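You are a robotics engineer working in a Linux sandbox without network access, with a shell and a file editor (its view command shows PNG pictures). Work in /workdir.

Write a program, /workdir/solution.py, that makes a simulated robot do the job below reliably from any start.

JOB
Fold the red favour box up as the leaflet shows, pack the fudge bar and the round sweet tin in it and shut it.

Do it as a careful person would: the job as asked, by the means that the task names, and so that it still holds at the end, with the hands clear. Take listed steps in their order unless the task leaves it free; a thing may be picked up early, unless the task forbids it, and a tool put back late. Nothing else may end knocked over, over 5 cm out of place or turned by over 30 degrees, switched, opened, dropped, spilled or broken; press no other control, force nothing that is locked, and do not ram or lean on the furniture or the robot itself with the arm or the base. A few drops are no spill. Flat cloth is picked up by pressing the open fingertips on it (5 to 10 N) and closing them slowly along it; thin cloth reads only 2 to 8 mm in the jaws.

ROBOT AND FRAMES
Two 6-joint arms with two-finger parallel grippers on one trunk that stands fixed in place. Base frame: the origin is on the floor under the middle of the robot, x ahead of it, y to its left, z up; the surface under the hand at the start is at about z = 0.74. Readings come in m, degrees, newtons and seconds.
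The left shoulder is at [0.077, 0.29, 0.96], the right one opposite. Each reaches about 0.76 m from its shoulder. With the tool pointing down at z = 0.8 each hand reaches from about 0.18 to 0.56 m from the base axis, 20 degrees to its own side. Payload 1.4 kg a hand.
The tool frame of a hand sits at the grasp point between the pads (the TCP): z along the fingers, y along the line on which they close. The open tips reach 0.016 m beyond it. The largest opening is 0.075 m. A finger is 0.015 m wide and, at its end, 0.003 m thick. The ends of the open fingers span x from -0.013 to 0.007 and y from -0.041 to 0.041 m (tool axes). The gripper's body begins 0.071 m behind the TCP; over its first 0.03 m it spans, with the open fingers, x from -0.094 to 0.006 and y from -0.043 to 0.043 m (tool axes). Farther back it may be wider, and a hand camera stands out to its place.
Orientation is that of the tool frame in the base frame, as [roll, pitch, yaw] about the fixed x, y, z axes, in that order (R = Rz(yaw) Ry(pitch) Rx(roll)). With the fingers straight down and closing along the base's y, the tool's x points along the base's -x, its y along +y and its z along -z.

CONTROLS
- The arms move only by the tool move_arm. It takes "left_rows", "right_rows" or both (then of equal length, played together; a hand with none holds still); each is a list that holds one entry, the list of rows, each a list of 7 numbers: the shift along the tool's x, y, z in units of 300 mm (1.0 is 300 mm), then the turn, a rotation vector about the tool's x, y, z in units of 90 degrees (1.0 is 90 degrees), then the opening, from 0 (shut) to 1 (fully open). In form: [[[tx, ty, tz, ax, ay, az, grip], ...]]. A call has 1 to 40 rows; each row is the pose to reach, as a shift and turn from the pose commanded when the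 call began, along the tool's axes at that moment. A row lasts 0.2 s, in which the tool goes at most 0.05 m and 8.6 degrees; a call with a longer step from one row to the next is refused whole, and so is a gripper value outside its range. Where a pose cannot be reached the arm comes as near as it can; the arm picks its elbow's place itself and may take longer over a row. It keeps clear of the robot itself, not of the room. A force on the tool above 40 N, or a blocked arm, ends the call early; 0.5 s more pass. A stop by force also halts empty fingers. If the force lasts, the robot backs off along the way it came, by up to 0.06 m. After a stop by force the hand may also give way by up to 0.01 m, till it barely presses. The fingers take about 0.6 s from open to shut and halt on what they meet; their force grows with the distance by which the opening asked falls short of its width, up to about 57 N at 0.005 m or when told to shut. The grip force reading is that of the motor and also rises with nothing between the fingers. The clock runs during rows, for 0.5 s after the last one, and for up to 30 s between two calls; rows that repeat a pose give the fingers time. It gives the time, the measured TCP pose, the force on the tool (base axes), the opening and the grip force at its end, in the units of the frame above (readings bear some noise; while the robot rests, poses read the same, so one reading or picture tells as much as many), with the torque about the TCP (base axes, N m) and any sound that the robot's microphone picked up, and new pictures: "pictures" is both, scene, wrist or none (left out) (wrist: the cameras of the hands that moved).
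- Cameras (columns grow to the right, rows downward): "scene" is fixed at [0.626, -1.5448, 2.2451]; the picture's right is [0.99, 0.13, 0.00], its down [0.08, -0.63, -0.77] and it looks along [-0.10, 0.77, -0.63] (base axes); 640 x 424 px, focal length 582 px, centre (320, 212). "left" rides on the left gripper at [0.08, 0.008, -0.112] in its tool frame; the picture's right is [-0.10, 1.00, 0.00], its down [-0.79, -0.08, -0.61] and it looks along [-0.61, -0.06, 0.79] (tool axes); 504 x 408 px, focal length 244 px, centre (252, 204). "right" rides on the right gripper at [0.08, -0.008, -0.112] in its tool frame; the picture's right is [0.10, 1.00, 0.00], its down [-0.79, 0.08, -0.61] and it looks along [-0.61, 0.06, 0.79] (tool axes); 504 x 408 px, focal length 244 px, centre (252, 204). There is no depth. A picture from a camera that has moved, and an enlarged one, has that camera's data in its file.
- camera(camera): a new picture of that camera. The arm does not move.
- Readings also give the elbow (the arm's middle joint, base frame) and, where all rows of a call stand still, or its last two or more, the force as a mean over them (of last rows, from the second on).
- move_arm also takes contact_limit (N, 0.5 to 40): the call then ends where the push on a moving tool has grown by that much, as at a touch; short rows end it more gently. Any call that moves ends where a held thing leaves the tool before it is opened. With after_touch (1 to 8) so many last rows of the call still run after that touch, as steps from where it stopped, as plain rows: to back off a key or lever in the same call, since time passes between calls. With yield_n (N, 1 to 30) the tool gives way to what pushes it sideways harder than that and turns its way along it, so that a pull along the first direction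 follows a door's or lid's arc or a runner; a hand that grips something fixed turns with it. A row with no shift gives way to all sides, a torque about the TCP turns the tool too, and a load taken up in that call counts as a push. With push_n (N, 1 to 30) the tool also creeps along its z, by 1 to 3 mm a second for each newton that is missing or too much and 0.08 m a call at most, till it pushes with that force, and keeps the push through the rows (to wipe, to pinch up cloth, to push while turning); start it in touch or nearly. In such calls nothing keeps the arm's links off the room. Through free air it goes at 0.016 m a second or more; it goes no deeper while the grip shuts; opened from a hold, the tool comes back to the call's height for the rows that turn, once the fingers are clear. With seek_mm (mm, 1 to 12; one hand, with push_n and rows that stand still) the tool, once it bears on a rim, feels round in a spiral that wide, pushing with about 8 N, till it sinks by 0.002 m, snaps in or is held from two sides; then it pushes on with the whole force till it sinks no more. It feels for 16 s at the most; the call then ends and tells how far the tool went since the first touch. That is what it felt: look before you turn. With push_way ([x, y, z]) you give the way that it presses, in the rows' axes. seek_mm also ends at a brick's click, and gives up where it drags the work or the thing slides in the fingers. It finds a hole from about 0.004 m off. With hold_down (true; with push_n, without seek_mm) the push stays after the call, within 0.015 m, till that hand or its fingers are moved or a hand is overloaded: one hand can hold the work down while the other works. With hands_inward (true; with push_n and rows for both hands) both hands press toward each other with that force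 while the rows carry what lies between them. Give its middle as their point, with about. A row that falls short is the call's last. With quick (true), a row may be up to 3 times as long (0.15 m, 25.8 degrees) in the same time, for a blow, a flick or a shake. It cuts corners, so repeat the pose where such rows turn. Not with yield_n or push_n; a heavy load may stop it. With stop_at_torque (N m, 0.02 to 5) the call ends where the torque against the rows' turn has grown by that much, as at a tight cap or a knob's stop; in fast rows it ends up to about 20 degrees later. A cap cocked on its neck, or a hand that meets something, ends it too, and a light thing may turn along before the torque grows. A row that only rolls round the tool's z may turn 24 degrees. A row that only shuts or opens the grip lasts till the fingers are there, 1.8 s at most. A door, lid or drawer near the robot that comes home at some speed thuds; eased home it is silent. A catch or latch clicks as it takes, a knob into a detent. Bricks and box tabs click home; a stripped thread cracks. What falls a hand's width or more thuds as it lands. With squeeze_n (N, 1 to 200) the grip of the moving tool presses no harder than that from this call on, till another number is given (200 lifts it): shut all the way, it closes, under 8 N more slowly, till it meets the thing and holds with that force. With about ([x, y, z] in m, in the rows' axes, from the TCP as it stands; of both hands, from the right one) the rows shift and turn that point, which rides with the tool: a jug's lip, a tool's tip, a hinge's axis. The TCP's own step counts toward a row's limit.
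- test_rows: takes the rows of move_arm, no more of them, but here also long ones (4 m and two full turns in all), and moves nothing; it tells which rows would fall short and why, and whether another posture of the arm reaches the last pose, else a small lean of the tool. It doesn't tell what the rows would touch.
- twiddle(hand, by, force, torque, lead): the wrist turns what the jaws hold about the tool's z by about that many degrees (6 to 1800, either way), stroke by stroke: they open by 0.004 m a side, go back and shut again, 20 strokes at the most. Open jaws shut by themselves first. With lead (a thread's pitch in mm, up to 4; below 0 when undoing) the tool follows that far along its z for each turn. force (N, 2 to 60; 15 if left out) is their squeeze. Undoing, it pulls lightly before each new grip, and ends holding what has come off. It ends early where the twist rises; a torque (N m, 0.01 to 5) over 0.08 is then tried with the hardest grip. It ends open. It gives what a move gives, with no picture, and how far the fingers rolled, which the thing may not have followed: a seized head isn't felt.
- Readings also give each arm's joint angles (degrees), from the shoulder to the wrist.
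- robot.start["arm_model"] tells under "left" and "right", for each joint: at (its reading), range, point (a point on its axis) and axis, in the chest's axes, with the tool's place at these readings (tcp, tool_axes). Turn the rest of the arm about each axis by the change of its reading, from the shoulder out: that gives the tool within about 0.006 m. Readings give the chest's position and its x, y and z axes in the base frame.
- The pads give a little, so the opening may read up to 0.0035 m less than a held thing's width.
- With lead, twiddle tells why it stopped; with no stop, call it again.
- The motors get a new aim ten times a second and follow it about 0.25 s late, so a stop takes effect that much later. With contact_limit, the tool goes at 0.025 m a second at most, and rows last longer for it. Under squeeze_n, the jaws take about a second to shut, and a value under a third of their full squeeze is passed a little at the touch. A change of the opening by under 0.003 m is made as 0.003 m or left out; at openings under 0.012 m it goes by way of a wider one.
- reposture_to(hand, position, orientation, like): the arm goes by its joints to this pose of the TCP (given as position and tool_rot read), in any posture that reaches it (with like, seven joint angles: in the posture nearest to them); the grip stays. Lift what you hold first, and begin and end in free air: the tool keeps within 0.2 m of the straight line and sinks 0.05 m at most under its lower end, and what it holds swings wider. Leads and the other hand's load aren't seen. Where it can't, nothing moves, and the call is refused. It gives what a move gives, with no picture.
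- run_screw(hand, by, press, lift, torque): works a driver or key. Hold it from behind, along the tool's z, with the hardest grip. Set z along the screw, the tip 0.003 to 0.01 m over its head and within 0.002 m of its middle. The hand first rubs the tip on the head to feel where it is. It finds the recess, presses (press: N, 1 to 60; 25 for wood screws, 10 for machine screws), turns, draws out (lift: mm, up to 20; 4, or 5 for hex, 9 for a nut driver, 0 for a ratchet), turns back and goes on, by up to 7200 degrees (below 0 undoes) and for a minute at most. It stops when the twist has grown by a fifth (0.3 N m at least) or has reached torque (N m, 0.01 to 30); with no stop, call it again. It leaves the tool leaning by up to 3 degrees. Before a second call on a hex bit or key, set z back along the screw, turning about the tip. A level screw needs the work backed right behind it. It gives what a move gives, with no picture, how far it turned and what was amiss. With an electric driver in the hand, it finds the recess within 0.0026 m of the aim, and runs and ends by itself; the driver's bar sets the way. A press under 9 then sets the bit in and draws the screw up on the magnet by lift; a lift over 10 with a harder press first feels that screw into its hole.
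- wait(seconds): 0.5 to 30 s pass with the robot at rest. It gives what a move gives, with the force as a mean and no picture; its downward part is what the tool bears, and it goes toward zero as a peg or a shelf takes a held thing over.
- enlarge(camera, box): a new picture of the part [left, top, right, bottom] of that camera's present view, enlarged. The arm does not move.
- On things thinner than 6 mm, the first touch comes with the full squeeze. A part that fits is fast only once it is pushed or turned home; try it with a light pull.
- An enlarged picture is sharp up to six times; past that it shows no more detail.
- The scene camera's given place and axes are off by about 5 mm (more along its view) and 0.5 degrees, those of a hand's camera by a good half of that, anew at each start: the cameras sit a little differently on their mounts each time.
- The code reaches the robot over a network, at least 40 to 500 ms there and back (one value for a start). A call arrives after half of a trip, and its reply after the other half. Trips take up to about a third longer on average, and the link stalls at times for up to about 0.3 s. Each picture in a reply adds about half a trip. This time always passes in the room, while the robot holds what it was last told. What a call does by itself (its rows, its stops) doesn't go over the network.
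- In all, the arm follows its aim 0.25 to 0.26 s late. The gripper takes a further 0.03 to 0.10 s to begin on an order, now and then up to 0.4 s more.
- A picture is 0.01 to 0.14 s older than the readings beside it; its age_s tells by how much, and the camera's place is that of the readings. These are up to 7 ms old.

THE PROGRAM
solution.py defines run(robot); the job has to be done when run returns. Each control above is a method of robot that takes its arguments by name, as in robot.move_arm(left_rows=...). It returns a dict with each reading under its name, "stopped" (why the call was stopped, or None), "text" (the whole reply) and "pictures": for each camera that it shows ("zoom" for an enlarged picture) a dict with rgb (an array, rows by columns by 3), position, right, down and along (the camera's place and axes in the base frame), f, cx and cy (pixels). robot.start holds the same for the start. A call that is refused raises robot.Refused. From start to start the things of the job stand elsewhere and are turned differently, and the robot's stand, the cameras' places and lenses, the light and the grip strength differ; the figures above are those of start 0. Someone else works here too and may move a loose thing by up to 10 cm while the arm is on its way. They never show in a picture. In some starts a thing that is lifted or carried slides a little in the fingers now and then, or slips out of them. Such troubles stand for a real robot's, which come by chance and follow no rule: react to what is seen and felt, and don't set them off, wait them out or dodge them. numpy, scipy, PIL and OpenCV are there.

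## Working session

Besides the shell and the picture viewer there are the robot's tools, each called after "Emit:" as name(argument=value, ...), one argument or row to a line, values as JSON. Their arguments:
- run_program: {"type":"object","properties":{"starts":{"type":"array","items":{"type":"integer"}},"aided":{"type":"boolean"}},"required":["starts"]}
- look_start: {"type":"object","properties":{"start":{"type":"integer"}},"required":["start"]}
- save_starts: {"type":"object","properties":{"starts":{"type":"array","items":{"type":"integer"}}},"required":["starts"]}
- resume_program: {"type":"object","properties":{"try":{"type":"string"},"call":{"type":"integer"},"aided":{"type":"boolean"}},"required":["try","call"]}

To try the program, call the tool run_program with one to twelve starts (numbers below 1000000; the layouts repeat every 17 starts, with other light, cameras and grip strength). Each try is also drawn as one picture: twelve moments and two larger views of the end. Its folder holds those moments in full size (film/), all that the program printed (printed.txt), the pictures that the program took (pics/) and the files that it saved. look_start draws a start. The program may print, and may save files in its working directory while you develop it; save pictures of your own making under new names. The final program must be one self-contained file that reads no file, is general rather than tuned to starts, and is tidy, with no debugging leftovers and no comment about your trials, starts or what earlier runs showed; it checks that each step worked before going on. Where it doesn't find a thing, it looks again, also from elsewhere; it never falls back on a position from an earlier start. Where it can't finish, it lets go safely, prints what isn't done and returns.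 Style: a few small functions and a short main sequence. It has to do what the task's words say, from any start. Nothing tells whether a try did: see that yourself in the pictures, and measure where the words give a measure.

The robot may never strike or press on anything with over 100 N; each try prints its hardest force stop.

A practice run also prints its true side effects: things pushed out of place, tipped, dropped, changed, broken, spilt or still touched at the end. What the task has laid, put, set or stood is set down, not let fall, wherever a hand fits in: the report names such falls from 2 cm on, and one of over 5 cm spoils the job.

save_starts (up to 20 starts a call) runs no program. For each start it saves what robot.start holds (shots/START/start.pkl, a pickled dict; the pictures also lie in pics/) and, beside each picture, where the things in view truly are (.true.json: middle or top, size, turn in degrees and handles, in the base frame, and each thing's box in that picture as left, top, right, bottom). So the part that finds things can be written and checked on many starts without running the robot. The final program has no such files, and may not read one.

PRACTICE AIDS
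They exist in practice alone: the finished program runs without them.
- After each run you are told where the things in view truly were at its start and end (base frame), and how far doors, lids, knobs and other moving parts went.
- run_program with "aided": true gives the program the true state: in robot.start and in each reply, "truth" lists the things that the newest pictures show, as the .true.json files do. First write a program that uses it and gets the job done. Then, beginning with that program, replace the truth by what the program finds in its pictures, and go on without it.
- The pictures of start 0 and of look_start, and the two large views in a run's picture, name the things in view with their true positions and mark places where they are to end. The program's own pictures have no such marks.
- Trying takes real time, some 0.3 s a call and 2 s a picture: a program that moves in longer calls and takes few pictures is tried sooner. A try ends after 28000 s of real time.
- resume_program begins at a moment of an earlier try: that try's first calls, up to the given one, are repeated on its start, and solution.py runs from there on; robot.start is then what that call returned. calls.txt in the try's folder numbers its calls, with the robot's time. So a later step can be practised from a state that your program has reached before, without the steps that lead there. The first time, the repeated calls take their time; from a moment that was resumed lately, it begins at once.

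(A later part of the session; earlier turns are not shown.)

```bash
cd /workdir/runs; for s in 0 2 6 7 9 10; do echo s$s $(grep 'MARK ears' 068_start$s/log.txt | cut -d' ' -f5-7); awk '/MARK ears/{p=1} /MARK sr/{p=0} p' 068_start$s/log.txt | grep -E 'roll_flap|roke_down|atten_top|NOTE' | cut -c1-110 | sed 's/ roll_flap r/ R/;s/ roke_down r/ S/;s/ atten_top r/ T/'; done
```

```text
s0 [361 141 -92]
!NOTE 414 stopped in row 34 (right hand): the held thing left the tool
. 416 R 97 1 12 e 0 1 2 F 0 0 2 w26.0/1  rfe:90 row:89 rwt:79 riw:85 
. 417 R 105 1 13 e 0 1 1 F -1 1 -1 w8.6/46  rwt:70 riw:110 
. 418 S 108 0 9 e 3 -2 -4 F 0 -1 25 w8.7/30  lfe:84 
. 419 S 111 -2 3 e 6 -3 -6 F 2 -3 28 w8.9/24  rwt:78 riw:102 
!NOTE 420 heard: click, click
. 420 S 111 -2 -1 e 6 -3 -3 F 3 -3 31 w9.1/26  rwt:80 riw:100 
. 421 R 107 3 7 e -4 4 7 F 0 -1 18 w8.9/24  
. 422 R 103 1 91 e -2 1 -1 F 0 1 -1 w45.0/0  
. 428 T 107 -5 63 e 6 -5 -7 F 7 -5 25 w0.0/41  rwt:94 riw:86 
. 429 T 79 -9 87 e -1 -1 1 F -1 -1 -2 w0.0/42  
s2 [375 179 -86]
. 265 R 96 5 15 e -1 5 5 F 3 -2 9 w26.6/6  rfe:90 row:90 rwt:98 riw:63 
. 266 R 104 4 15 e -1 4 3 F 4 -4 3 w8.4/42  rwt:70 riw:110 
. 267 S 106 0 11 e 2 -4 -4 F 0 -1 22 w8.8/28  
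!NOTE 268 heard: click, click
. 268 S 109 -1 5 e 5 -5 -6 F 0 0 28 w8.8/24  rwt:80 riw:100 
. 269 R 106 4 12 e -3 5 7 F 2 -2 17 w8.8/24  
. 270 R 103 2 90 e -2 2 -2 F 0 0 -2 w44.8/0  
. 276 T 105 -10 64 e 4 -10 -6 F -1 1 16 w0.0/38  rwt:84 riw:96 lfe:84 
. 277 T 81 -10 88 e 1 1 1 F 0 0 -2 w0.0/38  
s6 [372 168 -86]
!NOTE 246 stopped in row 31 (right hand): the held thing left the tool
. 248 R 97 3 12 e 0 3 2 F 0 -1 5 w26.2/3  rfe:90 row:89 rwt:94 riw:69 
. 249 R 104 3 13 e -1 3 1 F -3 3 3 w8.6/37  rwt:70 riw:110 
. 250 S 108 -1 8 e 3 -4 -6 F 0 0 21 w8.6/36  
. 251 S 109 -2 2 e 5 -5 -6 F 0 0 30 w8.6/36 [365 172 -86] rwt:72 riw:108 
. 252 S 110 -1 0 e 6 -5 -2 F 3 -3 36 w8.6/37  rwt:77 riw:104 lbe:82 
!NOTE 253 heard: click, click
. 253 S 110 -1 -1 e 6 -4 -1 F 2 -3 37 w8.6/37  rwt:80 riw:100 
. 254 R 105 4 9 e -5 5 10 F 1 -2 16 w8.6/37  
. 255 R 102 2 91 e -3 2 -1 F -1 0 -2 w45.1/0  
. 261 T 107 -6 60 e 6 -6 -10 F 7 -4 26 w0.0/32  rwt:94 riw:86 lfe:84 
. 262 T 78 -5 85 e 0 2 -1 F 0 0 -2 w0.0/33  
s7 [366 183 -87]
. 297 R 98 3 17 e 1 3 7 F 5 -3 9 w25.2/6 [364 185 -87] rfe:90 row:89 rwt:98 riw:64 
. 298 R 104 4 18 e -1 4 6 F -3 3 6 w8.4/52  rwt:68 riw:112 
. 299 S 107 2 15 e 3 -1 -3 F 1 0 21 w8.7/32  
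. 300 S 109 1 9 e 5 -3 -6 F 1 -1 28 w9.0/22  rwt:77 riw:103 
!NOTE 301 heard: click, click
. 301 S 110 0 6 e 6 -4 -3 F 2 -2 31 w9.0/22  rwt:81 riw:100 
. 302 R 106 4 14 e -4 4 9 F 0 0 14 w9.0/23  
. 303 R 103 3 93 e -2 3 1 F 0 1 -1 w44.8/0  
. 309 T 106 -9 62 e 5 -9 -8 F 6 -3 25 w0.0/40  rwt:94 riw:86 
. 310 T 78 -8 86 e -1 -1 0 F 1 -1 -2 w0.0/40  
s9 [372 170 -89]
. 246 R 97 4 14 e 0 4 4 F 4 -3 6 w26.6/5  rfe:90 row:90 rwt:98 riw:62 
. 247 R 104 3 16 e -1 3 4 F 2 -1 2 w8.5/53  rwt:69 riw:111 
. 248 S 107 1 11 e 3 -2 -4 F 0 0 21 w8.9/34  
!NOTE 249 heard: click, click
. 249 S 110 0 5 e 6 -3 -6 F 1 -2 27 w8.9/23  rwt:81 riw:99 
. 250 R 107 5 12 e -3 5 7 F 0 -2 14 w8.9/23  
. 251 R 104 2 91 e -1 2 -1 F 0 1 -1 w44.8/0  
. 257 T 105 -3 63 e 4 -3 -7 F 8 -1 20 w0.0/42  rbe:91 rwt:87 riw:92 lfe:84 
. 258 T 80 -12 92 e -1 1 1 F 0 0 -2 w0.0/42  
s10 [363 173 -88]
. 263 R 97 2 11 e 0 2 1 F 5 -2 1 w26.2/2  rfe:90 row:89 rwt:80 riw:84 
. 264 R 105 1 13 e 0 1 1 F -3 4 0 w8.3/58  rwt:68 riw:112 
. 265 S 108 -2 7 e 4 -3 -6 F 1 0 22 w8.6/31  
. 266 S 109 -3 0 e 4 -4 -7 F 1 -1 24 w9.1/23  rwt:72 riw:108 
. 267 S 109 -4 -7 e 5 -5 -7 F 0 0 28 w8.8/21  rwt:76 riw:105 
. 268 S 110 -5 -10 e 5 -6 -3 F 1 -1 35 w8.9/18  
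. 269 S 110 -5 -10 e 6 -6 -1 F 1 -2 37 w8.9/17  
. 270 S 111 -4 -11 e 6 -6 0 F 4 -3 39 w9.0/12  
!NOTE 271 stopped in row 3 (right hand):  at 40 N 
. 271 S 107 1 -1 e 0 0 0 F 1 0 17 w9.1/7  rwt:77 
. 272 R 107 1 -1 e 0 0 0 F 2 -1 17 w9.1/6  
. 273 R 107 -1 82 e 2 -1 -10 F 0 0 -1 w44.8/0  rwt:75 
!NOTE 281 heard: click, click
. 281 T 104 -5 64 e 3 -5 -6 F 0 0 15 w0.0/45  rwt:80 riw:99 
. 282 T 82 -9 93 e 1 3 2 F 0 0 -2 w0.0/44  
```

Emit:
resume_program(
  try="068_start4",
  call=89,
)

```text
start 4: the program ran to its end; ended at 143 s after 5 calls; force stops 0; side effects: favour front is still touched; picture: runs/069_start4/film.png
truly, at the start (base frame, m): red favour box middle [0.262, 0.148, 0.741], turned -34.0 degrees; fudge bar middle [0.612, -0.092, 0.758], turned -109.0 degrees; red favour box inside top [0.265, 0.151, 0.743], turned -34.0 degrees; round sweet tin middle [0.708, -0.133, 0.759], turned -113.0 degrees; red favour box back wall middle [0.318, 0.23, 0.741], turned to -0.0 degrees (shut 90.0, open 0.0); red favour box front wall middle [0.207, 0.066, 0.741], turned to 0.0 degrees (shut 90.0, open 0.0); red favour box right outer wall middle [0.379, 0.068, 0.741], turned to 0.0 degrees (shut 90.0, open 0.0); red favour box right back ear middle [0.429, 0.153, 0.741], turned to 0.0 degrees (shut 90.0, open 0.0); red favour box left outer wall middle [0.146, 0.227, 0.741], turned to 0.0 degrees (shut 90.0, open 0.0); red favour box left back ear middle [0.206, 0.305, 0.741], turned to 0.0 degrees (shut 90.0, open 0.0); red favour box lid middle [0.373, 0.31, 0.741], turned to -0.0 degrees (shut 90.0, open 0.0); red favour box right wall top middle [0.409, 0.048, 0.741], turned to 0.0 degrees (shut 90.0, open 0.0); red favour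 box right front ear middle [0.319, -0.009, 0.741], turned to -0.0 degrees (shut 90.0, open 0.0); red favour box left wall top middle [0.116, 0.247, 0.741], turned to 0.0 degrees (shut 90.0, open 0.0); red favour box left front ear middle [0.096, 0.143, 0.741], turned to -0.0 degrees (shut 90.0, open 0.0); red favour box right lid wing middle [0.474, 0.243, 0.741], turned to 0.0 degrees (shut 90.0, open 0.0)
truly, at the end (base frame, m): red favour box middle [0.354, 0.176, 0.742], turned -33.0 degrees; fudge bar middle [0.612, -0.092, 0.758], turned -109.0 degrees; red favour box inside top [0.356, 0.18, 0.743], turned -33.0 degrees; round sweet tin middle [0.708, -0.133, 0.759], turned -113.0 degrees; red favour box front wall middle [0.311, 0.109, 0.771], turned to 66.2 degrees (shut 90.0, open 0.0); red favour box right front ear middle [0.425, 0.037, 0.77], turned to 0.1 degrees (shut 90.0, open 0.0); red favour box right outer wall middle [0.473, 0.1, 0.742], turned to 0.1 degrees (shut 90.0, open 0.0); red favour box right wall top middle [0.503, 0.081, 0.742], turned to -0.1 degrees (shut 90.0, open 0.0); red favour box right inner wall middle [0.533, 0.062, 0.742], turned to -0.0 degrees (shut 90.0, open 0.0); red favour box left front ear middle [0.198, 0.182, 0.77], turned to 0.2 degrees (shut 90.0, open 0.0); red favour box back wall middle [0.408, 0.26, 0.742], turned to 0.1 degrees (shut 90.0, open 0.0); red favour box right back ear middle [0.521, 0.186, 0.742], turned to 0.2 degrees (shut 90.0, open 0.0); red favour box left outer wall middle [0.235, 0.252, 0.742], turned to 0.0 degrees (shut 90.0, open 0.0); red favour box left back ear middle [0.293, 0.331, 0.742], turned to 0.0 degrees (shut 90.0, open 0.0); red favour box left inner wall middle [0.175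, 0.291, 0.742], turned to -0.0 degrees (shut 90.0, open 0.0); red favour box right lid wing middle [0.563, 0.278, 0.742], turned to 0.2 degrees (shut 90.0, open 0.0)
truly, parts that move: red favour box back wall turns from 90 (shut) to 0 (open) degrees: -0 at the start, -0 to 0.8 on the way, 0.1 at the end; red favour box front wall turns from 90 (shut) to 0 (open) degrees: 0 at the start, 0 to 66.2 on the way, 66.2 at the end; red favour box right outer wall turns from 90 (shut) to 0 (open) degrees: 0 at the start, 0 to 0.4 on the way, 0.1 at the end; red favour box right back ear turns from 90 (shut) to 0 (open) degrees: 0 at the start, 0 to 0.2 on the way, 0.2 at the end; red favour box left outer wall turns from 90 (shut) to 0 (open) degrees: 0 at the start, 0 to 0.3 on the way, 0 at the end; red favour box left back ear turns from 90 (shut) to 0 (open) degrees: 0 at the start, 0 to 0 on the way, 0 at the end; red favour box lid turns from 90 (shut) to 0 (open) degrees: -0 at the start, -0 to -0 on the way, -0 at the end; red favour box right wall top turns from 90 (shut) to 0 (open) degrees: 0 at the start, -0.1 to 0 on the way, -0.1 at the end
0.0068 9.4
0.0068 10.2
(0,) 135.5 0.0068 10.1
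(0, 0) 136.5 0.0068 9.6
(0.16, 0) 142.4 0.0047 11.6
(0,) 143.2 0.0047 11.5
```

```bash
cd /workdir; cat > solution.py <<'E'
def run(robot):
    def g(*v,**k):
        r=robot.move_arm(left_rows=[[[0,0,0,0,0,0,x] for x in v]],**k)
        print(v,k,r['clock'],r['left_gripper_width'],r['left_grip_force'])
    g(0,squeeze_n=50);g(0,0);g(0,squeeze_n=200);g(.16);g(0);g(.16);g(0);g(.16);g(0)
E
```

```text
(no output)
```

Emit:
resume_program(
  try="068_start4",
  call=89,
)

```text
start 4: the program ran to its end; ended at 142 s after 9 calls; force stops 0; side effects: favour front is still touched; picture: runs/070_start4/film.png
truly, at the start (base frame, m): red favour box middle [0.262, 0.148, 0.741], turned -34.0 degrees; fudge bar middle [0.612, -0.092, 0.758], turned -109.0 degrees; red favour box inside top [0.265, 0.151, 0.743], turned -34.0 degrees; round sweet tin middle [0.708, -0.133, 0.759], turned -113.0 degrees; red favour box back wall middle [0.318, 0.23, 0.741], turned to -0.0 degrees (shut 90.0, open 0.0); red favour box front wall middle [0.207, 0.066, 0.741], turned to 0.0 degrees (shut 90.0, open 0.0); red favour box right outer wall middle [0.379, 0.068, 0.741], turned to 0.0 degrees (shut 90.0, open 0.0); red favour box right back ear middle [0.429, 0.153, 0.741], turned to 0.0 degrees (shut 90.0, open 0.0); red favour box left outer wall middle [0.146, 0.227, 0.741], turned to 0.0 degrees (shut 90.0, open 0.0); red favour box left back ear middle [0.206, 0.305, 0.741], turned to 0.0 degrees (shut 90.0, open 0.0); red favour box lid middle [0.373, 0.31, 0.741], turned to -0.0 degrees (shut 90.0, open 0.0); red favour box right wall top middle [0.409, 0.048, 0.741], turned to 0.0 degrees (shut 90.0, open 0.0); red favour box right front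 ear middle [0.319, -0.009, 0.741], turned to -0.0 degrees (shut 90.0, open 0.0); red favour box left wall top middle [0.116, 0.247, 0.741], turned to 0.0 degrees (shut 90.0, open 0.0); red favour box left front ear middle [0.096, 0.143, 0.741], turned to -0.0 degrees (shut 90.0, open 0.0); red favour box right lid wing middle [0.474, 0.243, 0.741], turned to 0.0 degrees (shut 90.0, open 0.0)
truly, at the end (base frame, m): red favour box middle [0.365, 0.194, 0.741], turned -32.0 degrees; fudge bar middle [0.612, -0.092, 0.758], turned -109.0 degrees; red favour box inside top [0.367, 0.197, 0.743], turned -32.0 degrees; round sweet tin middle [0.708, -0.133, 0.759], turned -113.0 degrees; red favour box front wall middle [0.317, 0.119, 0.765], turned to 45.7 degrees (shut 90.0, open 0.0); red favour box right front ear middle [0.432, 0.047, 0.764], turned to 0.1 degrees (shut 90.0, open 0.0); red favour box right outer wall middle [0.484, 0.118, 0.742], turned to 0.1 degrees (shut 90.0, open 0.0); red favour box right wall top middle [0.514, 0.099, 0.742], turned to -0.1 degrees (shut 90.0, open 0.0); red favour box right inner wall middle [0.544, 0.08, 0.742], turned to -0.0 degrees (shut 90.0, open 0.0); red favour box left front ear middle [0.204, 0.192, 0.764], turned to 0.2 degrees (shut 90.0, open 0.0); red favour box back wall middle [0.418, 0.278, 0.742], turned to -0.0 degrees (shut 90.0, open 0.0); red favour box right back ear middle [0.531, 0.204, 0.742], turned to 0.2 degrees (shut 90.0, open 0.0); red favour box left outer wall middle [0.246, 0.269, 0.742], turned to 0.1 degrees (shut 90.0, open 0.0); red favour box left wall top middle [0.216, 0.289, 0.742], turned to -0.0 degrees (shut 90.0, open 0.0); red favour box left back ear middle [0.303, 0.349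, 0.742], turned to 0.0 degrees (shut 90.0, open 0.0); red favour box left inner wall middle [0.186, 0.308, 0.742], turned to -0.0 degrees (shut 90.0, open 0.0)
truly, parts that move: red favour box back wall turns from 90 (shut) to 0 (open) degrees: -0 at the start, -0 to 1 on the way, -0 at the end; red favour box front wall turns from 90 (shut) to 0 (open) degrees: 0 at the start, 0 to 72 on the way, 45.7 at the end; red favour box right outer wall turns from 90 (shut) to 0 (open) degrees: 0 at the start, -0.1 to 0.2 on the way, 0.1 at the end; red favour box right back ear turns from 90 (shut) to 0 (open) degrees: 0 at the start, 0 to 0.2 on the way, 0.2 at the end; red favour box left outer wall turns from 90 (shut) to 0 (open) degrees: 0 at the start, -0.1 to 0.1 on the way, 0.1 at the end; red favour box left back ear turns from 90 (shut) to 0 (open) degrees: 0 at the start, 0 to 0 on the way, 0 at the end; red favour box lid turns from 90 (shut) to 0 (open) degrees: -0 at the start, -0 to -0 on the way, -0 at the end; red favour box right wall top turns from 90 (shut) to 0 (open) degrees: 0 at the start, -0.1 to 0 on the way, -0.1 at the end
(0,) {'squeeze_n': 50} 134.5 0.0025 58.3
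(0, 0) {} 135.4 0.0025 57.8
(0,) {'squeeze_n': 200} 136.2 0.0025 58.1
(0.16,) {} 137.1 0.0126 0.1
(0,) {} 137.9 0.0032 57.6
(0.16,) {} 138.9 0.0122 0.1
(0,) {} 139.8 0.0043 58.1
(0.16,) {} 140.8 0.0122 0.5
(0,) {} 141.7 0.0054 58.1
```

```bash
cd /workdir/dev
cat > /tmp/e.py <<'E'
from ed import *
sub('c','''    def bear_down(''','''    def clench(self):
        """Shut the jaws firmly, even on what has given way since they first met it."""
        for force in (50, 200):
            self.move(Step(self.goal), squeeze_n=force)

    def bear_down(''')
sub('g','''for angle, deeper in ((54, 0), (77, 2), (77, 2))), pace=0.005)
''','''for angle, deeper in ((54, 0), (77, 2))), pace=0.005)
    arm.clench()
''')
sub('g','''    arm.move(Step(nip), Step(nip))
    if arm''','''    arm.move(Step(nip))
    arm.clench()
    if arm''')
sub('g','''@ grip, 0, -32 * Z)] * 3''','''@ grip, 0, 14 * arm.side * arm.rig.box[:3, 0] - 30 * Z)] * 3''')
s=open('go.py').read()
s=s.replace('''        else: f=sorted(''','''        elif frm.startswith('look'): f=glob.glob(f"/workdir/runs/{frm.split('@')[1]}*_start{s}/{frm.split('@')[0]}.pkl")[0]
        else: f=sorted(''').replace('''        if mode=='real': print('resume''','''        if frm.startswith('look'): M[-1].pop('views');M[-1]['room']=pickle.load(open(sorted(glob.glob(f'/workdir/runs/*_start{s}/mark_*.pkl'),key=os.path.getmtime)[-1],'rb'))['room']
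        if mode=='real': print('resume''')
open('go.py','w').write(s)
open('exp.py','a').write('''
def st_roll(rig):
    rig.look();roll_flap(rig.right);rig.lock([*flap(rig.right, 90, 90, 90), "front wall", "back wall"]);flatten_top(rig.right)
''')
E
./py /tmp/e.py; python3 go.py real 5 roll from=look0291@068
```

```text
resume try 068_start5 call 288
```

Emit:
resume_program(
  try="068_start5",
  call=288,
  aided=true,
)

```text
start 5: the program ran to its end; ended at 632 s after 27 calls; force stops 1, the hardest at 42 N; side effects: favour left front ear is still touched; favour left back ear is still touched; picture: runs/071_start5/film.png
truly, at the start (base frame, m): red favour box middle [0.261, 0.248, 0.741], turned -32.0 degrees; fudge bar middle [0.459, -0.063, 0.758], turned -174.0 degrees; red favour box inside top [0.263, 0.252, 0.743], turned -32.0 degrees; round sweet tin middle [0.463, -0.168, 0.759], turned -178.0 degrees; red favour box back wall middle [0.313, 0.333, 0.741], turned to -0.0 degrees (shut 90.0, open 0.0); red favour box right outer wall middle [0.381, 0.174, 0.741], turned to 0.0 degrees (shut 90.0, open 0.0); red favour box right back ear middle [0.427, 0.26, 0.741], turned to 0.0 degrees (shut 90.0, open 0.0); red favour box front wall middle [0.209, 0.164, 0.741], turned to 0.0 degrees (shut 90.0, open 0.0); red favour box right wall top middle [0.411, 0.155, 0.741], turned to 0.0 degrees (shut 90.0, open 0.0); red favour box right front ear middle [0.324, 0.094, 0.741], turned to -0.0 degrees (shut 90.0, open 0.0); red favour box right inner wall middle [0.441, 0.136, 0.741], turned to 0.0 degrees (shut 90.0, open 0.0); red favour box lid middle [0.364, 0.415, 0.741], turned to 0.0 degrees (shut 90.0, open 0.0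); red favour box left outer wall middle [0.141, 0.323, 0.741], turned to 0.0 degrees (shut 90.0, open 0.0); red favour box left back ear middle [0.198, 0.402, 0.741], turned to 0.0 degrees (shut 90.0, open 0.0); red favour box right lid wing middle [0.468, 0.352, 0.741], turned to 0.0 degrees (shut 90.0, open 0.0); water jug middle [0.425, -0.665, 0.865], turned 135.0 degrees
truly, at the end (base frame, m): red favour box middle [0.338, 0.166, 0.741], turned -98.0 degrees; fudge bar middle [0.463, -0.065, 0.758], turned -175.0 degrees; red favour box inside top [0.342, 0.166, 0.743], turned -98.0 degrees; round sweet tin middle [0.465, -0.17, 0.759], turned -179.0 degrees; red favour box right wall top middle [0.324, 0.062, 0.807], turned to 88.4 degrees (shut 90.0, open 0.0); red favour box right inner wall middle [0.325, 0.066, 0.775], turned to 91.0 degrees (shut 90.0, open 0.0); red favour box right outer wall middle [0.324, 0.058, 0.774], turned to 89.6 degrees (shut 90.0, open 0.0); red favour box left front ear middle [0.316, 0.279, 0.773], turned to 81.5 degrees (shut 90.0, open 0.0); red favour box right front ear middle [0.288, 0.067, 0.773], turned to 89.6 degrees (shut 90.0, open 0.0); red favour box left back ear middle [0.388, 0.268, 0.772], turned to 84.0 degrees (shut 90.0, open 0.0); red favour box right back ear middle [0.36, 0.057, 0.772], turned to 89.6 degrees (shut 90.0, open 0.0); red favour box right lid wing middle [0.388, 0.037, 0.873], turned to -1.3 degrees (shut 90.0, open 0.0); red favour box left outer wall middle [0.357, 0.306, 0.742], turned to 0.2 degrees (shut 90.0, open 0.0); red favour box left lid wing middle [0.419, 0.278, 0.873], turned to -1.4 degrees (shut 90.0, open 0.0); red favour box front wall middle [0.272, 0.175, 0.774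], turned to 89.8 degrees (shut 90.0, open 0.0); red favour box back wall middle [0.404, 0.157, 0.774], turned to 90.7 degrees (shut 90.0, open 0.0)
truly, parts that move: red favour box back wall turns from 90 (shut) to 0 (open) degrees: -0 at the start, -0.2 to 121.7 on the way, 90.7 at the end; red favour box right outer wall turns from 90 (shut) to 0 (open) degrees: 0 at the start, -0.1 to 90.4 on the way, 89.6 at the end; red favour box right back ear turns from 90 (shut) to 0 (open) degrees: 0 at the start, 0 to 108.5 on the way, 89.6 at the end; red favour box front wall turns from 90 (shut) to 0 (open) degrees: 0 at the start, 0 to 136.2 on the way, 89.8 at the end; red favour box right wall top turns from 90 (shut) to 0 (open) degrees: 0 at the start, -0.1 to 88.5 on the way, 88.4 at the end; red favour box right front ear turns from 90 (shut) to 0 (open) degrees: -0 at the start, -2.3 to 90 on the way, 89.6 at the end; red favour box right inner wall turns from 90 (shut) to 0 (open) degrees: 0 at the start, -0.1 to 111.7 on the way, 91 at the end; red favour box lid turns from 90 (shut) to 0 (open) degrees: 0 at the start, -1.4 to 7.7 on the way, -0.8 at the end
```

```bash
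cd /workdir/runs; cut -c1-130 071_start5/log.txt
```

```text
! 291 look st_roll 0.87  d 0 -1 0 fw:91/90 bw:91/92 rbe:81/88 row:41/40
! plan roll_flap r 4:c16 5:h31 6:h109 7:h138 8:h129 9:h129 10:h163
+ 295 look confirm 0.82  d 0 0 0
. 296 roll_flap r 97 0 9 e 0 0 -1 F -2 1 1 w26.2/2  rfe:90 row:89 rwt:78 riw:86 
. 297 roll_flap r 105 2 10 e 0 2 -2 F -6 2 -3 w8.4/57  rwt:68 riw:112 lfe:84 
. 298 clench r 105 1 10 e 0 1 -2 F -6 2 -4 w8.4/57  
. 299 clench r 105 1 10 e 0 1 -2 F -6 1 -2 w8.4/57 [338 168 -98] 
. 300 roke_down r 115 0 5 e 9 -1 -6 F -11 0 19 w8.6/30  
. 301 roke_down r 117 -1 -1 e 12 -3 -6 F -8 -2 27 w8.8/24  
. 302 roke_down r 117 -1 -8 e 12 -2 -7 F -8 -1 26 w8.8/20  rwt:74 riw:107 
. 303 roke_down r 118 -1 -9 e 12 -2 -1 F -6 -1 34 w8.8/20  
. 304 roke_down r 118 -1 -10 e 12 -2 -1 F -3 -3 39 w8.8/20  rwt:76 riw:104 
. 305 roke_down r 118 -1 -10 e 12 -2 0 F -5 -2 38 w9.0/12  
!NOTE 306 stopped in row 3 (right hand):  at 42 N 
. 306 roke_down r 108 2 0 e 0 0 0 F 1 -2 18 w9.0/6  
. 307 roll_flap r 108 2 0 e 0 0 0 F 1 -2 16 w9.0/7  
. 308 roll_flap r 109 -1 82 e 4 -1 -10 F 0 0 -2 w44.5/0  
+ 312 look confirm 0.89  d 1 -1 0
!NOTE 314 heard: click, click
. 314 atten_top r 108 -4 61 e 7 -4 -9 F -1 -1 19 w0.0/42 [339 168 -98] rwt:88 riw:92 
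. 315 atten_top r 87 -13 82 e 5 0 -6 F 1 0 -3 w0.0/43 [338 166 -98] lfe:82 lbe:84 
MARK roll 315 t=632 [338 166 -98] fw:90 bw:91 lfe:82 lbe:84
```

```bash
cd /workdir/dev; cat > /tmp/e.py <<'E'
from ed import *
sub('g','''            (216, 12, now, 0, 0, 0, 70), (214, 0, (58, 10, 8), 0.02, 2, 0, 60), (213, 0, (78, 20, 12), 0.06, 2, 1, 45),
            (212, 0, (91, 50, 12), JAWS, 2, 2, 30), (211, 0, (91, 76, 13), JAWS, 2, 3, 20),
            (212, 0, (91, 95, 25), JAWS, 1, 3, 0), (214, 0, (90, 95, 48), 0.058, 0, 3, 0)):''','''            (212, 12, now, 0, 0, 0, 70), (208, 0, (58, 10, 8), 0.02, 2, 0, 60), (205, 0, (78, 20, 12), 0.06, 2, 1, 45),
            (202, 0, (91, 50, 12), JAWS, 3, 2, 30), (201, 0, (91, 76, 13), JAWS, 2, 5, 20),
            (202, 0, (91, 98, 22), JAWS, 1, 6, 0), (211, 0, (90, 95, 48), 0.058, 0, 3, 0)):''')
fn('g','''def stroke_down(arm):
    """Bear down on the nipped double wall and ease the grip till it slips, which draws the tabs into their slots."""
    rig, grip = arm.rig, arm.tool
    for squeeze in (30, 22, 22, 16, 11):
        if rig.clicks < 2 and norm(rig.readings[arm.hand + "_ft_force"]) < 33 or squeeze < 20 and False:
            with suppress(Failed):
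                arm.move(*[Step(pose((arm.tool - grip)[2, 3] * Z) @ grip, 0, rig.box[:3, :3] @ (14 * arm.side, 0, -30))] * 3, squeeze_n=squeeze)
''')
sub('g',''' < 33 or squeeze < 20 and False:''',''' < 36:''')
sub('g','''    arm.move(top._replace(force=-5 * Z), top, top._replace(force=-25 * Z))
''','''    arm.bear_down(top, 26)
''')
E
./py /tmp/e.py; python3 go.py real 5 roll from=look0291@068 set="SPLIT=('roll_flap',)"
```

```text
resume try 068_start5 call 288
```

Emit:
resume_program(
  try="068_start5",
  call=288,
  aided=true,
)

```text
start 5: the program ran to its end; ended at 643 s after 37 calls; force stops 0; side effects: favour left front ear is still touched; favour left back ear is still touched; picture: runs/072_start5/film.png
truly, at the start (base frame, m): red favour box middle [0.261, 0.248, 0.741], turned -32.0 degrees; fudge bar middle [0.459, -0.063, 0.758], turned -174.0 degrees; red favour box inside top [0.263, 0.252, 0.743], turned -32.0 degrees; round sweet tin middle [0.463, -0.168, 0.759], turned -178.0 degrees; red favour box back wall middle [0.313, 0.333, 0.741], turned to -0.0 degrees (shut 90.0, open 0.0); red favour box right outer wall middle [0.381, 0.174, 0.741], turned to 0.0 degrees (shut 90.0, open 0.0); red favour box right back ear middle [0.427, 0.26, 0.741], turned to 0.0 degrees (shut 90.0, open 0.0); red favour box front wall middle [0.209, 0.164, 0.741], turned to 0.0 degrees (shut 90.0, open 0.0); red favour box right wall top middle [0.411, 0.155, 0.741], turned to 0.0 degrees (shut 90.0, open 0.0); red favour box right front ear middle [0.324, 0.094, 0.741], turned to -0.0 degrees (shut 90.0, open 0.0); red favour box right inner wall middle [0.441, 0.136, 0.741], turned to 0.0 degrees (shut 90.0, open 0.0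); red favour box lid middle [0.364, 0.415, 0.741], turned to 0.0 degrees (shut 90.0, open 0.0); red favour box left outer wall middle [0.141, 0.323, 0.741], turned to 0.0 degrees (shut 90.0, open 0.0); red favour box left back ear middle [0.198, 0.402, 0.741], turned to 0.0 degrees (shut 90.0, open 0.0); red favour box right lid wing middle [0.468, 0.352, 0.741], turned to 0.0 degrees (shut 90.0, open 0.0); water jug middle [0.425, -0.665, 0.865], turned 135.0 degrees
truly, at the end (base frame, m): red favour box middle [0.34, 0.169, 0.741], turned -96.0 degrees; fudge bar middle [0.463, -0.065, 0.758], turned -175.0 degrees; red favour box inside top [0.344, 0.169, 0.743], turned -96.0 degrees; round sweet tin middle [0.465, -0.17, 0.759], turned -179.0 degrees; red favour box right wall top middle [0.329, 0.066, 0.807], turned to 86.0 degrees (shut 90.0, open 0.0); red favour box left front ear middle [0.316, 0.281, 0.772], turned to 83.9 degrees (shut 90.0, open 0.0); red favour box right inner wall middle [0.329, 0.069, 0.775], turned to 93.3 degrees (shut 90.0, open 0.0); red favour box right outer wall middle [0.328, 0.062, 0.774], turned to 90.3 degrees (shut 90.0, open 0.0); red favour box left back ear middle [0.388, 0.269, 0.772], turned to 91.7 degrees (shut 90.0, open 0.0); red favour box right front ear middle [0.293, 0.069, 0.772], turned to 89.9 degrees (shut 90.0, open 0.0); red favour box right back ear middle [0.364, 0.061, 0.772], turned to 89.9 degrees (shut 90.0, open 0.0); red favour box right lid wing middle [0.392, 0.041, 0.873], turned to -1.3 degrees (shut 90.0, open 0.0); red favour box left outer wall middle [0.356, 0.309, 0.742], turned to 0.4 degrees (shut 90.0, open 0.0); red favour box left lid wing middle [0.419, 0.283, 0.873], turned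 to -1.4 degrees (shut 90.0, open 0.0); red favour box front wall middle [0.275, 0.177, 0.774], turned to 90.5 degrees (shut 90.0, open 0.0); red favour box back wall middle [0.406, 0.162, 0.774], turned to 91.2 degrees (shut 90.0, open 0.0)
truly, parts that move: red favour box back wall turns from 90 (shut) to 0 (open) degrees: -0 at the start, -0 to 92 on the way, 91.2 at the end; red favour box right outer wall turns from 90 (shut) to 0 (open) degrees: 0 at the start, 0 to 90.4 on the way, 90.3 at the end; red favour box right back ear turns from 90 (shut) to 0 (open) degrees: 0 at the start, 0 to 90.1 on the way, 89.9 at the end; red favour box front wall turns from 90 (shut) to 0 (open) degrees: 0 at the start, 0 to 90.5 on the way, 90.5 at the end; red favour box right wall top turns from 90 (shut) to 0 (open) degrees: 0 at the start, 0 to 86 on the way, 86 at the end; red favour box right front ear turns from 90 (shut) to 0 (open) degrees: -0 at the start, -0 to 90.1 on the way, 89.9 at the end; red favour box right inner wall turns from 90 (shut) to 0 (open) degrees: 0 at the start, 0 to 111.8 on the way, 93.3 at the end; red favour box lid turns from 90 (shut) to 0 (open) degrees: 0 at the start, -1.4 to 0 on the way, -0.9 at the end
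```

```bash
cd /workdir/runs; cut -c1-130 072_start5/log.txt | sed 's/ roll_flap//'
```

```text
! 291 look st_roll 0.88  d 0 -1 0 fw:91/90 bw:91/92 rbe:81/88 row:41/40
! plan r 5:h15 6:h93 7:h137 8:h128 9:h128 10:h163
+ 295 look confirm 0.80  d 0 0 0
. 296 <7 0 7|-1 -10 2> r 196 -1 58 e 1 -1 -1 F 0 2 0 w0.0/43  
. 297 <5 -2 8|-2 -10 -1> r 159 0 85 e -3 1 3 F 0 1 -2 w20.6/0  rfe:88 row:67 
. 298 <2 -3 9|-2 -9 -3> r 136 -4 88 e -5 1 3 F 4 0 2 w60.1/0  row:88 rwt:8 riw:7 rlw:-4 
. 299 <1 -4 9|1 -9 -4> r 121 9 83 e 1 4 2 F 6 -1 2 w74.8/0 [341 170 -96] row:90 rwt:44 riw:14 lbe:92 
. 300 <-2 -4 9|2 -9 -4> r 115 8 76 e -1 4 1 F 5 0 5 w74.8/0  rwt:68 riw:21 
. 301 <0 -4 9|0 -9 -4> r 113 2 53 e -5 2 -1 F -3 1 3 w75.0/0  rwt:70 riw:51 rlw:-1 
. 302 <0 -4 9|0 -9 -4> r 103 1 41 e -8 1 0 F 2 -1 1 w57.8/1  row:86 rwt:79 riw:55 
. 303 <0 -4 9|0 -9 -4> r 93 2 27 e -7 2 0 F 3 -1 3 w35.5/1  riw:68 
. 304 <0 -4 9|0 -9 -4> r 96 0 9 e -1 0 -1 F 2 0 2 w25.8/1  row:89 rwt:75 riw:89 
. 305 <0 -4 9|0 -9 -4> r 96 1 10 e -1 1 0 F 4 -1 1 w26.0/1  
. 306 <0 -4 9|0 -9 -4> r 105 2 10 e 0 2 -2 F -7 1 1 w8.4/56  rwt:68 riw:112 
. 307 clench r 105 2 10 e 0 2 -2 F -6 2 1 w8.4/56  
. 308 clench r 105 2 10 e 0 2 -2 F -5 1 0 w8.4/56  
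. 309 roke_down r 115 0 2 e 10 -2 -8 F -11 0 25 w8.6/30 [341 170 -97] 
. 310 roke_down r 117 -1 -3 e 12 -3 -5 F -8 -3 29 w8.8/24 [341 169 -96] 
. 311 roke_down r 117 0 -8 e 12 -2 -5 F -5 -3 31 w8.8/19  rwt:71 riw:109 
. 312 roke_down r 117 0 -9 e 13 -2 -1 F -5 -3 38 w8.8/20  lfe:84 
. 313 <0 -4 9|0 -9 -4> r 108 2 -1 e -10 3 9 F -1 -2 15 w8.8/20  
. 314 <0 -4 9|0 -9 -4> r 109 2 2 e 1 0 3 F 0 0 5 w19.7/0  riw:107 
. 315 <0 -4 9|0 -9 -4> r 103 1 21 e -2 1 -1 F -1 0 -2 w44.7/0  
. 316 <0 -4 9|0 -9 -4> r 103 0 92 e -2 0 0 F 0 0 -2 w44.7/0  
+ 321 look confirm 0.90  d 1 -1 -1
!NOTE 323 heard: click, click
. 323 bear_down r 101 -3 67 e 0 -3 -3 F 8 -5 15 w0.0/39 [340 169 -96] rwt:81 riw:99 
. 324 bear_down r 102 -4 64 e 1 -4 -6 F 4 -2 18 w0.0/39  rwt:83 riw:96 
. 325 atten_top r 80 -12 88 e -2 1 0 F 0 0 -2 w0.0/39  rwt:86 riw:93 
MARK roll 325 t=643 [340 169 -96] fw:90 bw:91 lfe:84 lbe:92
```

```bash
cd /workdir/runs; awk '/MARK sur/{p=1} /het_front/{p=0} p' 068_start0/log.txt | grep -vE '^\+|ear_hands' | cut -c1-100 | sed 's/ drag l//;s/w0.0.[0-9]*//'; awk '/MARK sur/{p=1} /het_front/{p=0} p' 068_start7/log.txt | grep -vE '^\+|ear_hands' | cut -c1-100| sed 's/ drag l//;s/w0.0.[0-9]*//'
```

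```text
MARK sur 45 t=75 [265 124 -60]
. 51 -69 233 59 e -2 3 -2 F 0 1 -2   
. 59 -69 233 59 e -2 3 -3 F 0 0 -2   
. 67 -69 233 59 e -2 2 -3 F 0 0 -2   
. 75 -69 233 59 e -2 2 -2 F 0 0 -1   
. 83 -69 234 59 e -2 3 -2 F -1 0 -2   
. 91 -69 233 59 e -2 2 -2 F 0 -1 -2   
. 99 -69 233 59 e -2 2 -3 F 0 2 -2   
. 107 -69 233 59 e -2 2 -3 F 0 0 -2   
Trying again: the box does not follow the hand.
. 123 -67 233 59 e -1 2 -2 F 0 0 -3   
. 131 -66 233 62 e 1 2 0 F -1 0 -2  [317 118 -66] 
. 139 -66 231 62 e 0 2 0 F 1 2 -1   
. 147 -65 231 63 e 1 2 1 F 0 0 -3  [318 119 -66] 
. 155 -64 232 64 e 1 3 3 F 1 2 -2   
. 163 -64 231 62 e 1 1 0 F 0 -1 -2   
. 171 -63 232 63 e 2 3 1 F 0 1 -2   
. 179 -64 232 62 e 1 3 1 F 0 1 -2   
Trying again: the box does not follow the hand.
. 195 -63 232 61 e 1 3 0 F 0 1 -3  [357 113 -78] 
. 203 147 -5 60 e 1 1 -1 F 1 0 -1  [337 126 -82] 
MARK sur 45 t=78 [280 199 -78]
!NOTE 51 stopped in row 12 (left hand):  at 40 N 
. 51 72 209 2 e 0 0 0 F 2 -1 2  [285 198 -77] 
Trying again: the left hand was stopped on its way.
. 64 -69 108 57 e 1 1 -4 F -1 0 -2  [327 199 -81] 
. 72 -69 232 56 e 1 1 -5 F 0 1 -1  [341 202 -82] 
```

```bash
cd /workdir/dev; cat > /tmp/e.py <<'E'
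from ed import *
sub('g','''            (212, 12, now, 0, 0, 0, 70), (208, 0, (58, 10, 8), 0.02, 2, 0, 60), (205, 0, (78, 20, 12), 0.06, 2, 1, 45),
            (202, 0, (91, 50, 12), JAWS, 3, 2, 30), (201, 0, (91, 76, 13), JAWS, 2, 5, 20),
            (202, 0, (91, 98, 22), JAWS, 1, 6, 0), (211, 0, (90, 95, 48), 0.058, 0, 3, 0)):''','''            (216, 12, now, 0, 0, 0, 70), (214, 0, (58, 10, 8), 0.02, 2, 0, 60), (213, 0, (78, 20, 12), 0.06, 2, 1, 45),
            (212, 0, (91, 50, 12), JAWS, 2, 2, 30), (211, 0, (91, 76, 13), JAWS, 2, 3, 20),
            (212, 0, (91, 95, 25), JAWS, 1, 3, 0), (214, 0, (90, 95, 48), 0.058, 0, 3, 0)):''')
sub('g','(14 * arm.side, 0, -30)','(10 * arm.side, 0, -30)')
sub('g','''_ft_force"]) < 36:''','''_ft_force"]) < 33:''')
sub('g','(30, 22, 22, 16, 11)','(30, 22, 22, 16)')
fn('c','''    def bear_down(self, step, force):
        """Press down with this force, by feel, and return what has to be asked for to get it."""
        asked = 0.6 * force
        self.move(step._replace(force=0 * Z), step._replace(force=-asked * Z))
        for _ in range(3):
            lacking = force - self.felt[2]
            if abs(lacking) > 3:
                asked += np.clip(lacking, -8, 12)
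                self.move(step._replace(force=-asked * Z))
        return asked
''','bear_down')
sub('c','''    @property
    def joints(self):''','''    @property
    def felt(self):
        return np.array(self.rig.readings[self.hand + "_ft_force"])

    @property
    def joints(self):''')
sub('g','''norm(rig.readings[arm.hand + "_ft_force"])''','norm(arm.felt)')
sub('f','''        arm.move(Step(steps[0].pose), Step(steps[0].pose, 0, -12 * Z), *steps, Step(steps[1].pose),
                 Step(pose(0.06 * Z) @ steps[1].pose), pace=0.012)
''','''        down = arm.bear_down(steps[0], 15)
        arm.move(*(Step(step.pose, 0, 7 * ahead - down * Z) for step in steps), pace=0.012)
        arm.move(Step(steps[1].pose), Step(pose(0.06 * Z) @ steps[1].pose))
''')
sub('h','''                arm.move(Step(arm.tool, min(arm.width + 0.015, JAWS)), squeeze_n=200)
                stand_by(arm)
''','''                jaws, close = min(arm.width + 0.015, JAWS), arm.clearance(arm.joints, arm.width).min() < 0.015
                arm.move(Step(arm.tool, jaws), Step(arm.tool @ pose(-0.05 * close * Z), jaws), squeeze_n=200)
        with suppress(Failed):
            if not arm.load:
                stand_by(arm)
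''')
show('c','bear_down')
E
./py /tmp/e.py | head -3; grep -n "def bear_down" -A12 src/c_motion.py | head -16; python3 go.py real 0,7 front from=sur@068 set="SPLIT=('drag',)"
```

```text
    def bear_down(self, step, force):
        """Press down with this force, by feel, and return what has to be asked for to get it."""
        asked = 0.6 * force
141:    def bear_down(self, step, force):
142-        """Press down with this force, by feel, and return what has to be asked for to get it."""
143-        asked = 0.6 * force
144-        self.move(step._replace(force=0 * Z), step._replace(force=-asked * Z))
145-        for _ in range(3):
146-            lacking = force - self.felt[2]
147-            if abs(lacking) > 3:
148-                asked += np.clip(lacking, -8, 12)
149-                self.move(step._replace(force=-asked * Z))
150-        return asked
151-
152-    def trim(self):
153-        """Make up for what the joints fell short of their aim."""
resume try 068_start0 call 45
resume try 068_start7 call 45
```

Emit:
resume_program(
  try="068_start0",
  call=45,
  aided=true,
)

```text
start 0: the program ran to its end; ended at 179 s after 82 calls; force stops 0; side effects: none; picture: runs/073_start0/film.png
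truly, at the start (base frame, m): red favour box middle [0.265, 0.124, 0.741], turned -60.0 degrees; fudge bar middle [0.551, -0.088, 0.758], turned -94.0 degrees; red favour box inside top [0.269, 0.126, 0.743], turned -60.0 degrees; round sweet tin middle [0.655, -0.102, 0.759], turned -98.0 degrees; red favour box right inner wall middle [0.372, -0.059, 0.741], turned to 0.0 degrees (shut 90.0, open 0.0); red favour box right front ear middle [0.249, -0.042, 0.741], turned to -0.0 degrees (shut 90.0, open 0.0); red favour box right wall top middle [0.354, -0.029, 0.741], turned to 0.0 degrees (shut 90.0, open 0.0); red favour box right outer wall middle [0.336, 0.002, 0.741], turned to 0.0 degrees (shut 90.0, open 0.0); red favour box back wall middle [0.351, 0.174, 0.741], turned to -0.0 degrees (shut 90.0, open 0.0); red favour box right back ear middle [0.418, 0.057, 0.741], turned to 0.0 degrees (shut 90.0, open 0.0); red favour box front wall middle [0.18, 0.074, 0.741], turned to 0.0 degrees (shut 90.0, open 0.0); red favour box left back ear middle [0.282, 0.29, 0.741], turned to 0.0 degrees (shut 90.0, open 0.0); red favour box lid middle [0.435, 0.223, 0.741], turned to 0.0 degrees (shut 90.0, open 0.0); red favour box left outer wall middle [0.194, 0.246, 0.741], turned to 0.0 degrees (shut 90.0, open 0.0); red favour box right lid wing middle [0.497, 0.119, 0.741], turned to 0.0 degrees (shut 90.0, open 0.0); red favour box left lid wing middle [0.375, 0.328, 0.741], turned to 0.0 degrees (shut 90.0, open 0.0)
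truly, at the end (base frame, m): red favour box middle [0.35, 0.131, 0.742], turned -87.0 degrees; fudge bar middle [0.551, -0.089, 0.758], turned -94.0 degrees; red favour box inside top [0.354, 0.131, 0.743], turned -87.0 degrees; round sweet tin middle [0.655, -0.103, 0.759], turned -98.0 degrees; red favour box front wall middle [0.275, 0.126, 0.773], turned to 75.6 degrees (shut 90.0, open 0.0); red favour box right front ear middle [0.283, -0.008, 0.772], turned to -1.3 degrees (shut 90.0, open 0.0); red favour box right outer wall middle [0.358, -0.01, 0.742], turned to 0.2 degrees (shut 90.0, open 0.0); red favour box right wall top middle [0.36, -0.046, 0.742], turned to 0.0 degrees (shut 90.0, open 0.0); red favour box left front ear middle [0.267, 0.261, 0.772], turned to -1.3 degrees (shut 90.0, open 0.0); red favour box right inner wall middle [0.363, -0.081, 0.742], turned to -0.0 degrees (shut 90.0, open 0.0); red favour box back wall middle [0.449, 0.137, 0.742], turned to -0.0 degrees (shut 90.0, open 0.0); red favour box right back ear middle [0.455, 0.002, 0.742], turned to 0.5 degrees (shut 90.0, open 0.0); red favour box left outer wall middle [0.341, 0.272, 0.742], turned to -0.0 degrees (shut 90.0, open 0.0); red favour box left wall top middle [0.339, 0.308, 0.742], turned to 0.0 degrees (shut 90.0, open 0.0); red favour box left back ear middle [0.439, 0.272, 0.742], turned to 0.2 degrees (shut 90.0, open 0.0); red favour box left inner wall middle [0.337, 0.343, 0.742], turned to -0.0 degrees (shut 90.0, open 0.0)
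truly, parts that move: red favour box right inner wall turns from 90 (shut) to 0 (open) degrees: 0 at the start, 0 to 0 on the way, -0 at the end; red favour box right front ear turns from 90 (shut) to 0 (open) degrees: -0 at the start, -2 to -0 on the way, -1.3 at the end; red favour box right wall top turns from 90 (shut) to 0 (open) degrees: 0 at the start, 0 to 0 on the way, 0 at the end; red favour box right outer wall turns from 90 (shut) to 0 (open) degrees: 0 at the start, 0 to 0.7 on the way, 0.2 at the end; red favour box back wall turns from 90 (shut) to 0 (open) degrees: -0 at the start, -0 to 2.4 on the way, -0 at the end; red favour box right back ear turns from 90 (shut) to 0 (open) degrees: 0 at the start, 0 to 0.5 on the way, 0.5 at the end; red favour box front wall turns from 90 (shut) to 0 (open) degrees: 0 at the start, 0 to 135.9 on the way, 75.6 at the end; red favour box left back ear turns from 90 (shut) to 0 (open) degrees: 0 at the start, 0 to 0.2 on the way, 0.2 at the end
```

```bash
cd /workdir/runs; grep -v '^+' 073_start0/log.txt | cut -c1-130 | sed 's/w0.0.[0-9]*//' | awk '/het_front/{p++} !p' | head -40; grep -E 'oop_fr|clench|MARK|!' 073_start0/log.txt | cut -c1-110
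```

```text
. 51 bear_down l -18 167 -1 e -1 -2 -2 F 0 -3 9  [265 124 -60] 
. 52 bear_down l -18 167 -2 e -2 -2 -3 F -2 -3 13   
. 53 drag <-7 -1 7|1 -10 -1> l -17 168 -1 e -1 -2 -3 F -3 -3 10   
. 54 drag <-7 -1 7|1 -10 -1> l 76 231 -1 e 0 2 -3 F -3 -5 12  [319 114 -69] 
. 55 drag <-7 -1 7|1 -10 -1> l 77 231 2 e 1 2 0 F -1 2 2   
. 56 drag <-7 -1 7|1 -10 -1> l 76 231 61 e 0 2 -1 F 0 1 -2   
. 64 bear_down l -96 193 -2 e -4 -4 -3 F 0 -1 7   
. 65 bear_down l -96 192 -3 e -4 -4 -4 F -1 -1 13   
. 66 drag <-2 -1 10|1 -10 0> l -95 193 -2 e -4 -3 -4 F -3 -6 12   
. 67 drag <-2 -1 10|1 -10 0> l -71 227 -3 e -4 -3 -4 F -5 -8 11  [345 116 -73] 
. 68 drag <-2 -1 10|1 -10 0> l -71 227 0 e -4 -3 -2 F 0 4 2  [345 117 -73] 
. 69 drag <-2 -1 10|1 -10 0> l -68 235 60 e -2 4 -2 F 0 1 -1   
. 107 oop_front l 64 -92 10 e -3 -1 -1 F 0 0 1 w75.0/0  
. 108 oop_front l 70 -72 37 e 2 2 1 F 0 -2 -1 w4.0/6 [349 116 -71 z3 t2] fw:68 bw:2 
. 109 clench l 70 -71 37 e 2 2 2 F 1 0 0 w2.3/57 [349 115 -72 z3 t2] fw:72 
. 110 clench l 70 -71 37 e 2 2 2 F 2 0 0 w2.3/57  
!LIMIT left [93.1 46.3 38.4 -1.3 48.9 52.6]
MARK front 127 t=179 [350 131 -87] fw:76
```

```bash
cd /workdir/dev; cat > /tmp/e.py <<'E'
from ed import *
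sub('f','''    shares = np.repeat((1, 0.6, 0.3), len(spots) // 3)[:, None]
''','''    shares, misses = np.repeat((1, 0.6, 0.3), len(spots) // 3)[:, None], np.zeros(len(spots))
''')
sub('f','''        best = (costs + norm(apply(boxes, spots) - goals, axis=2).mean(1) / 0.003).argmin()''','''        best = (costs + (misses + norm(apply(boxes, spots) - goals, axis=2).mean(1)) / 0.003).argmin()''')
sub('f','''        rig.look()
    raise Failed("the box does not follow the hand")''','''        rig.look()
        misses += (spots == spots[best]).all(1) * max(0, norm((rig.box - boxes[best])[:3, 3]) - 0.015)
    raise Failed("the box does not follow the hand")''')
E
./py /tmp/e.py; python3 go.py real 0 sur-end set="RETRY=1;ONCE=('shut',)"; python3 -c "compile(open('/workdir/solution.py').read(),'s','exec')"
```

```text
(no output)
```

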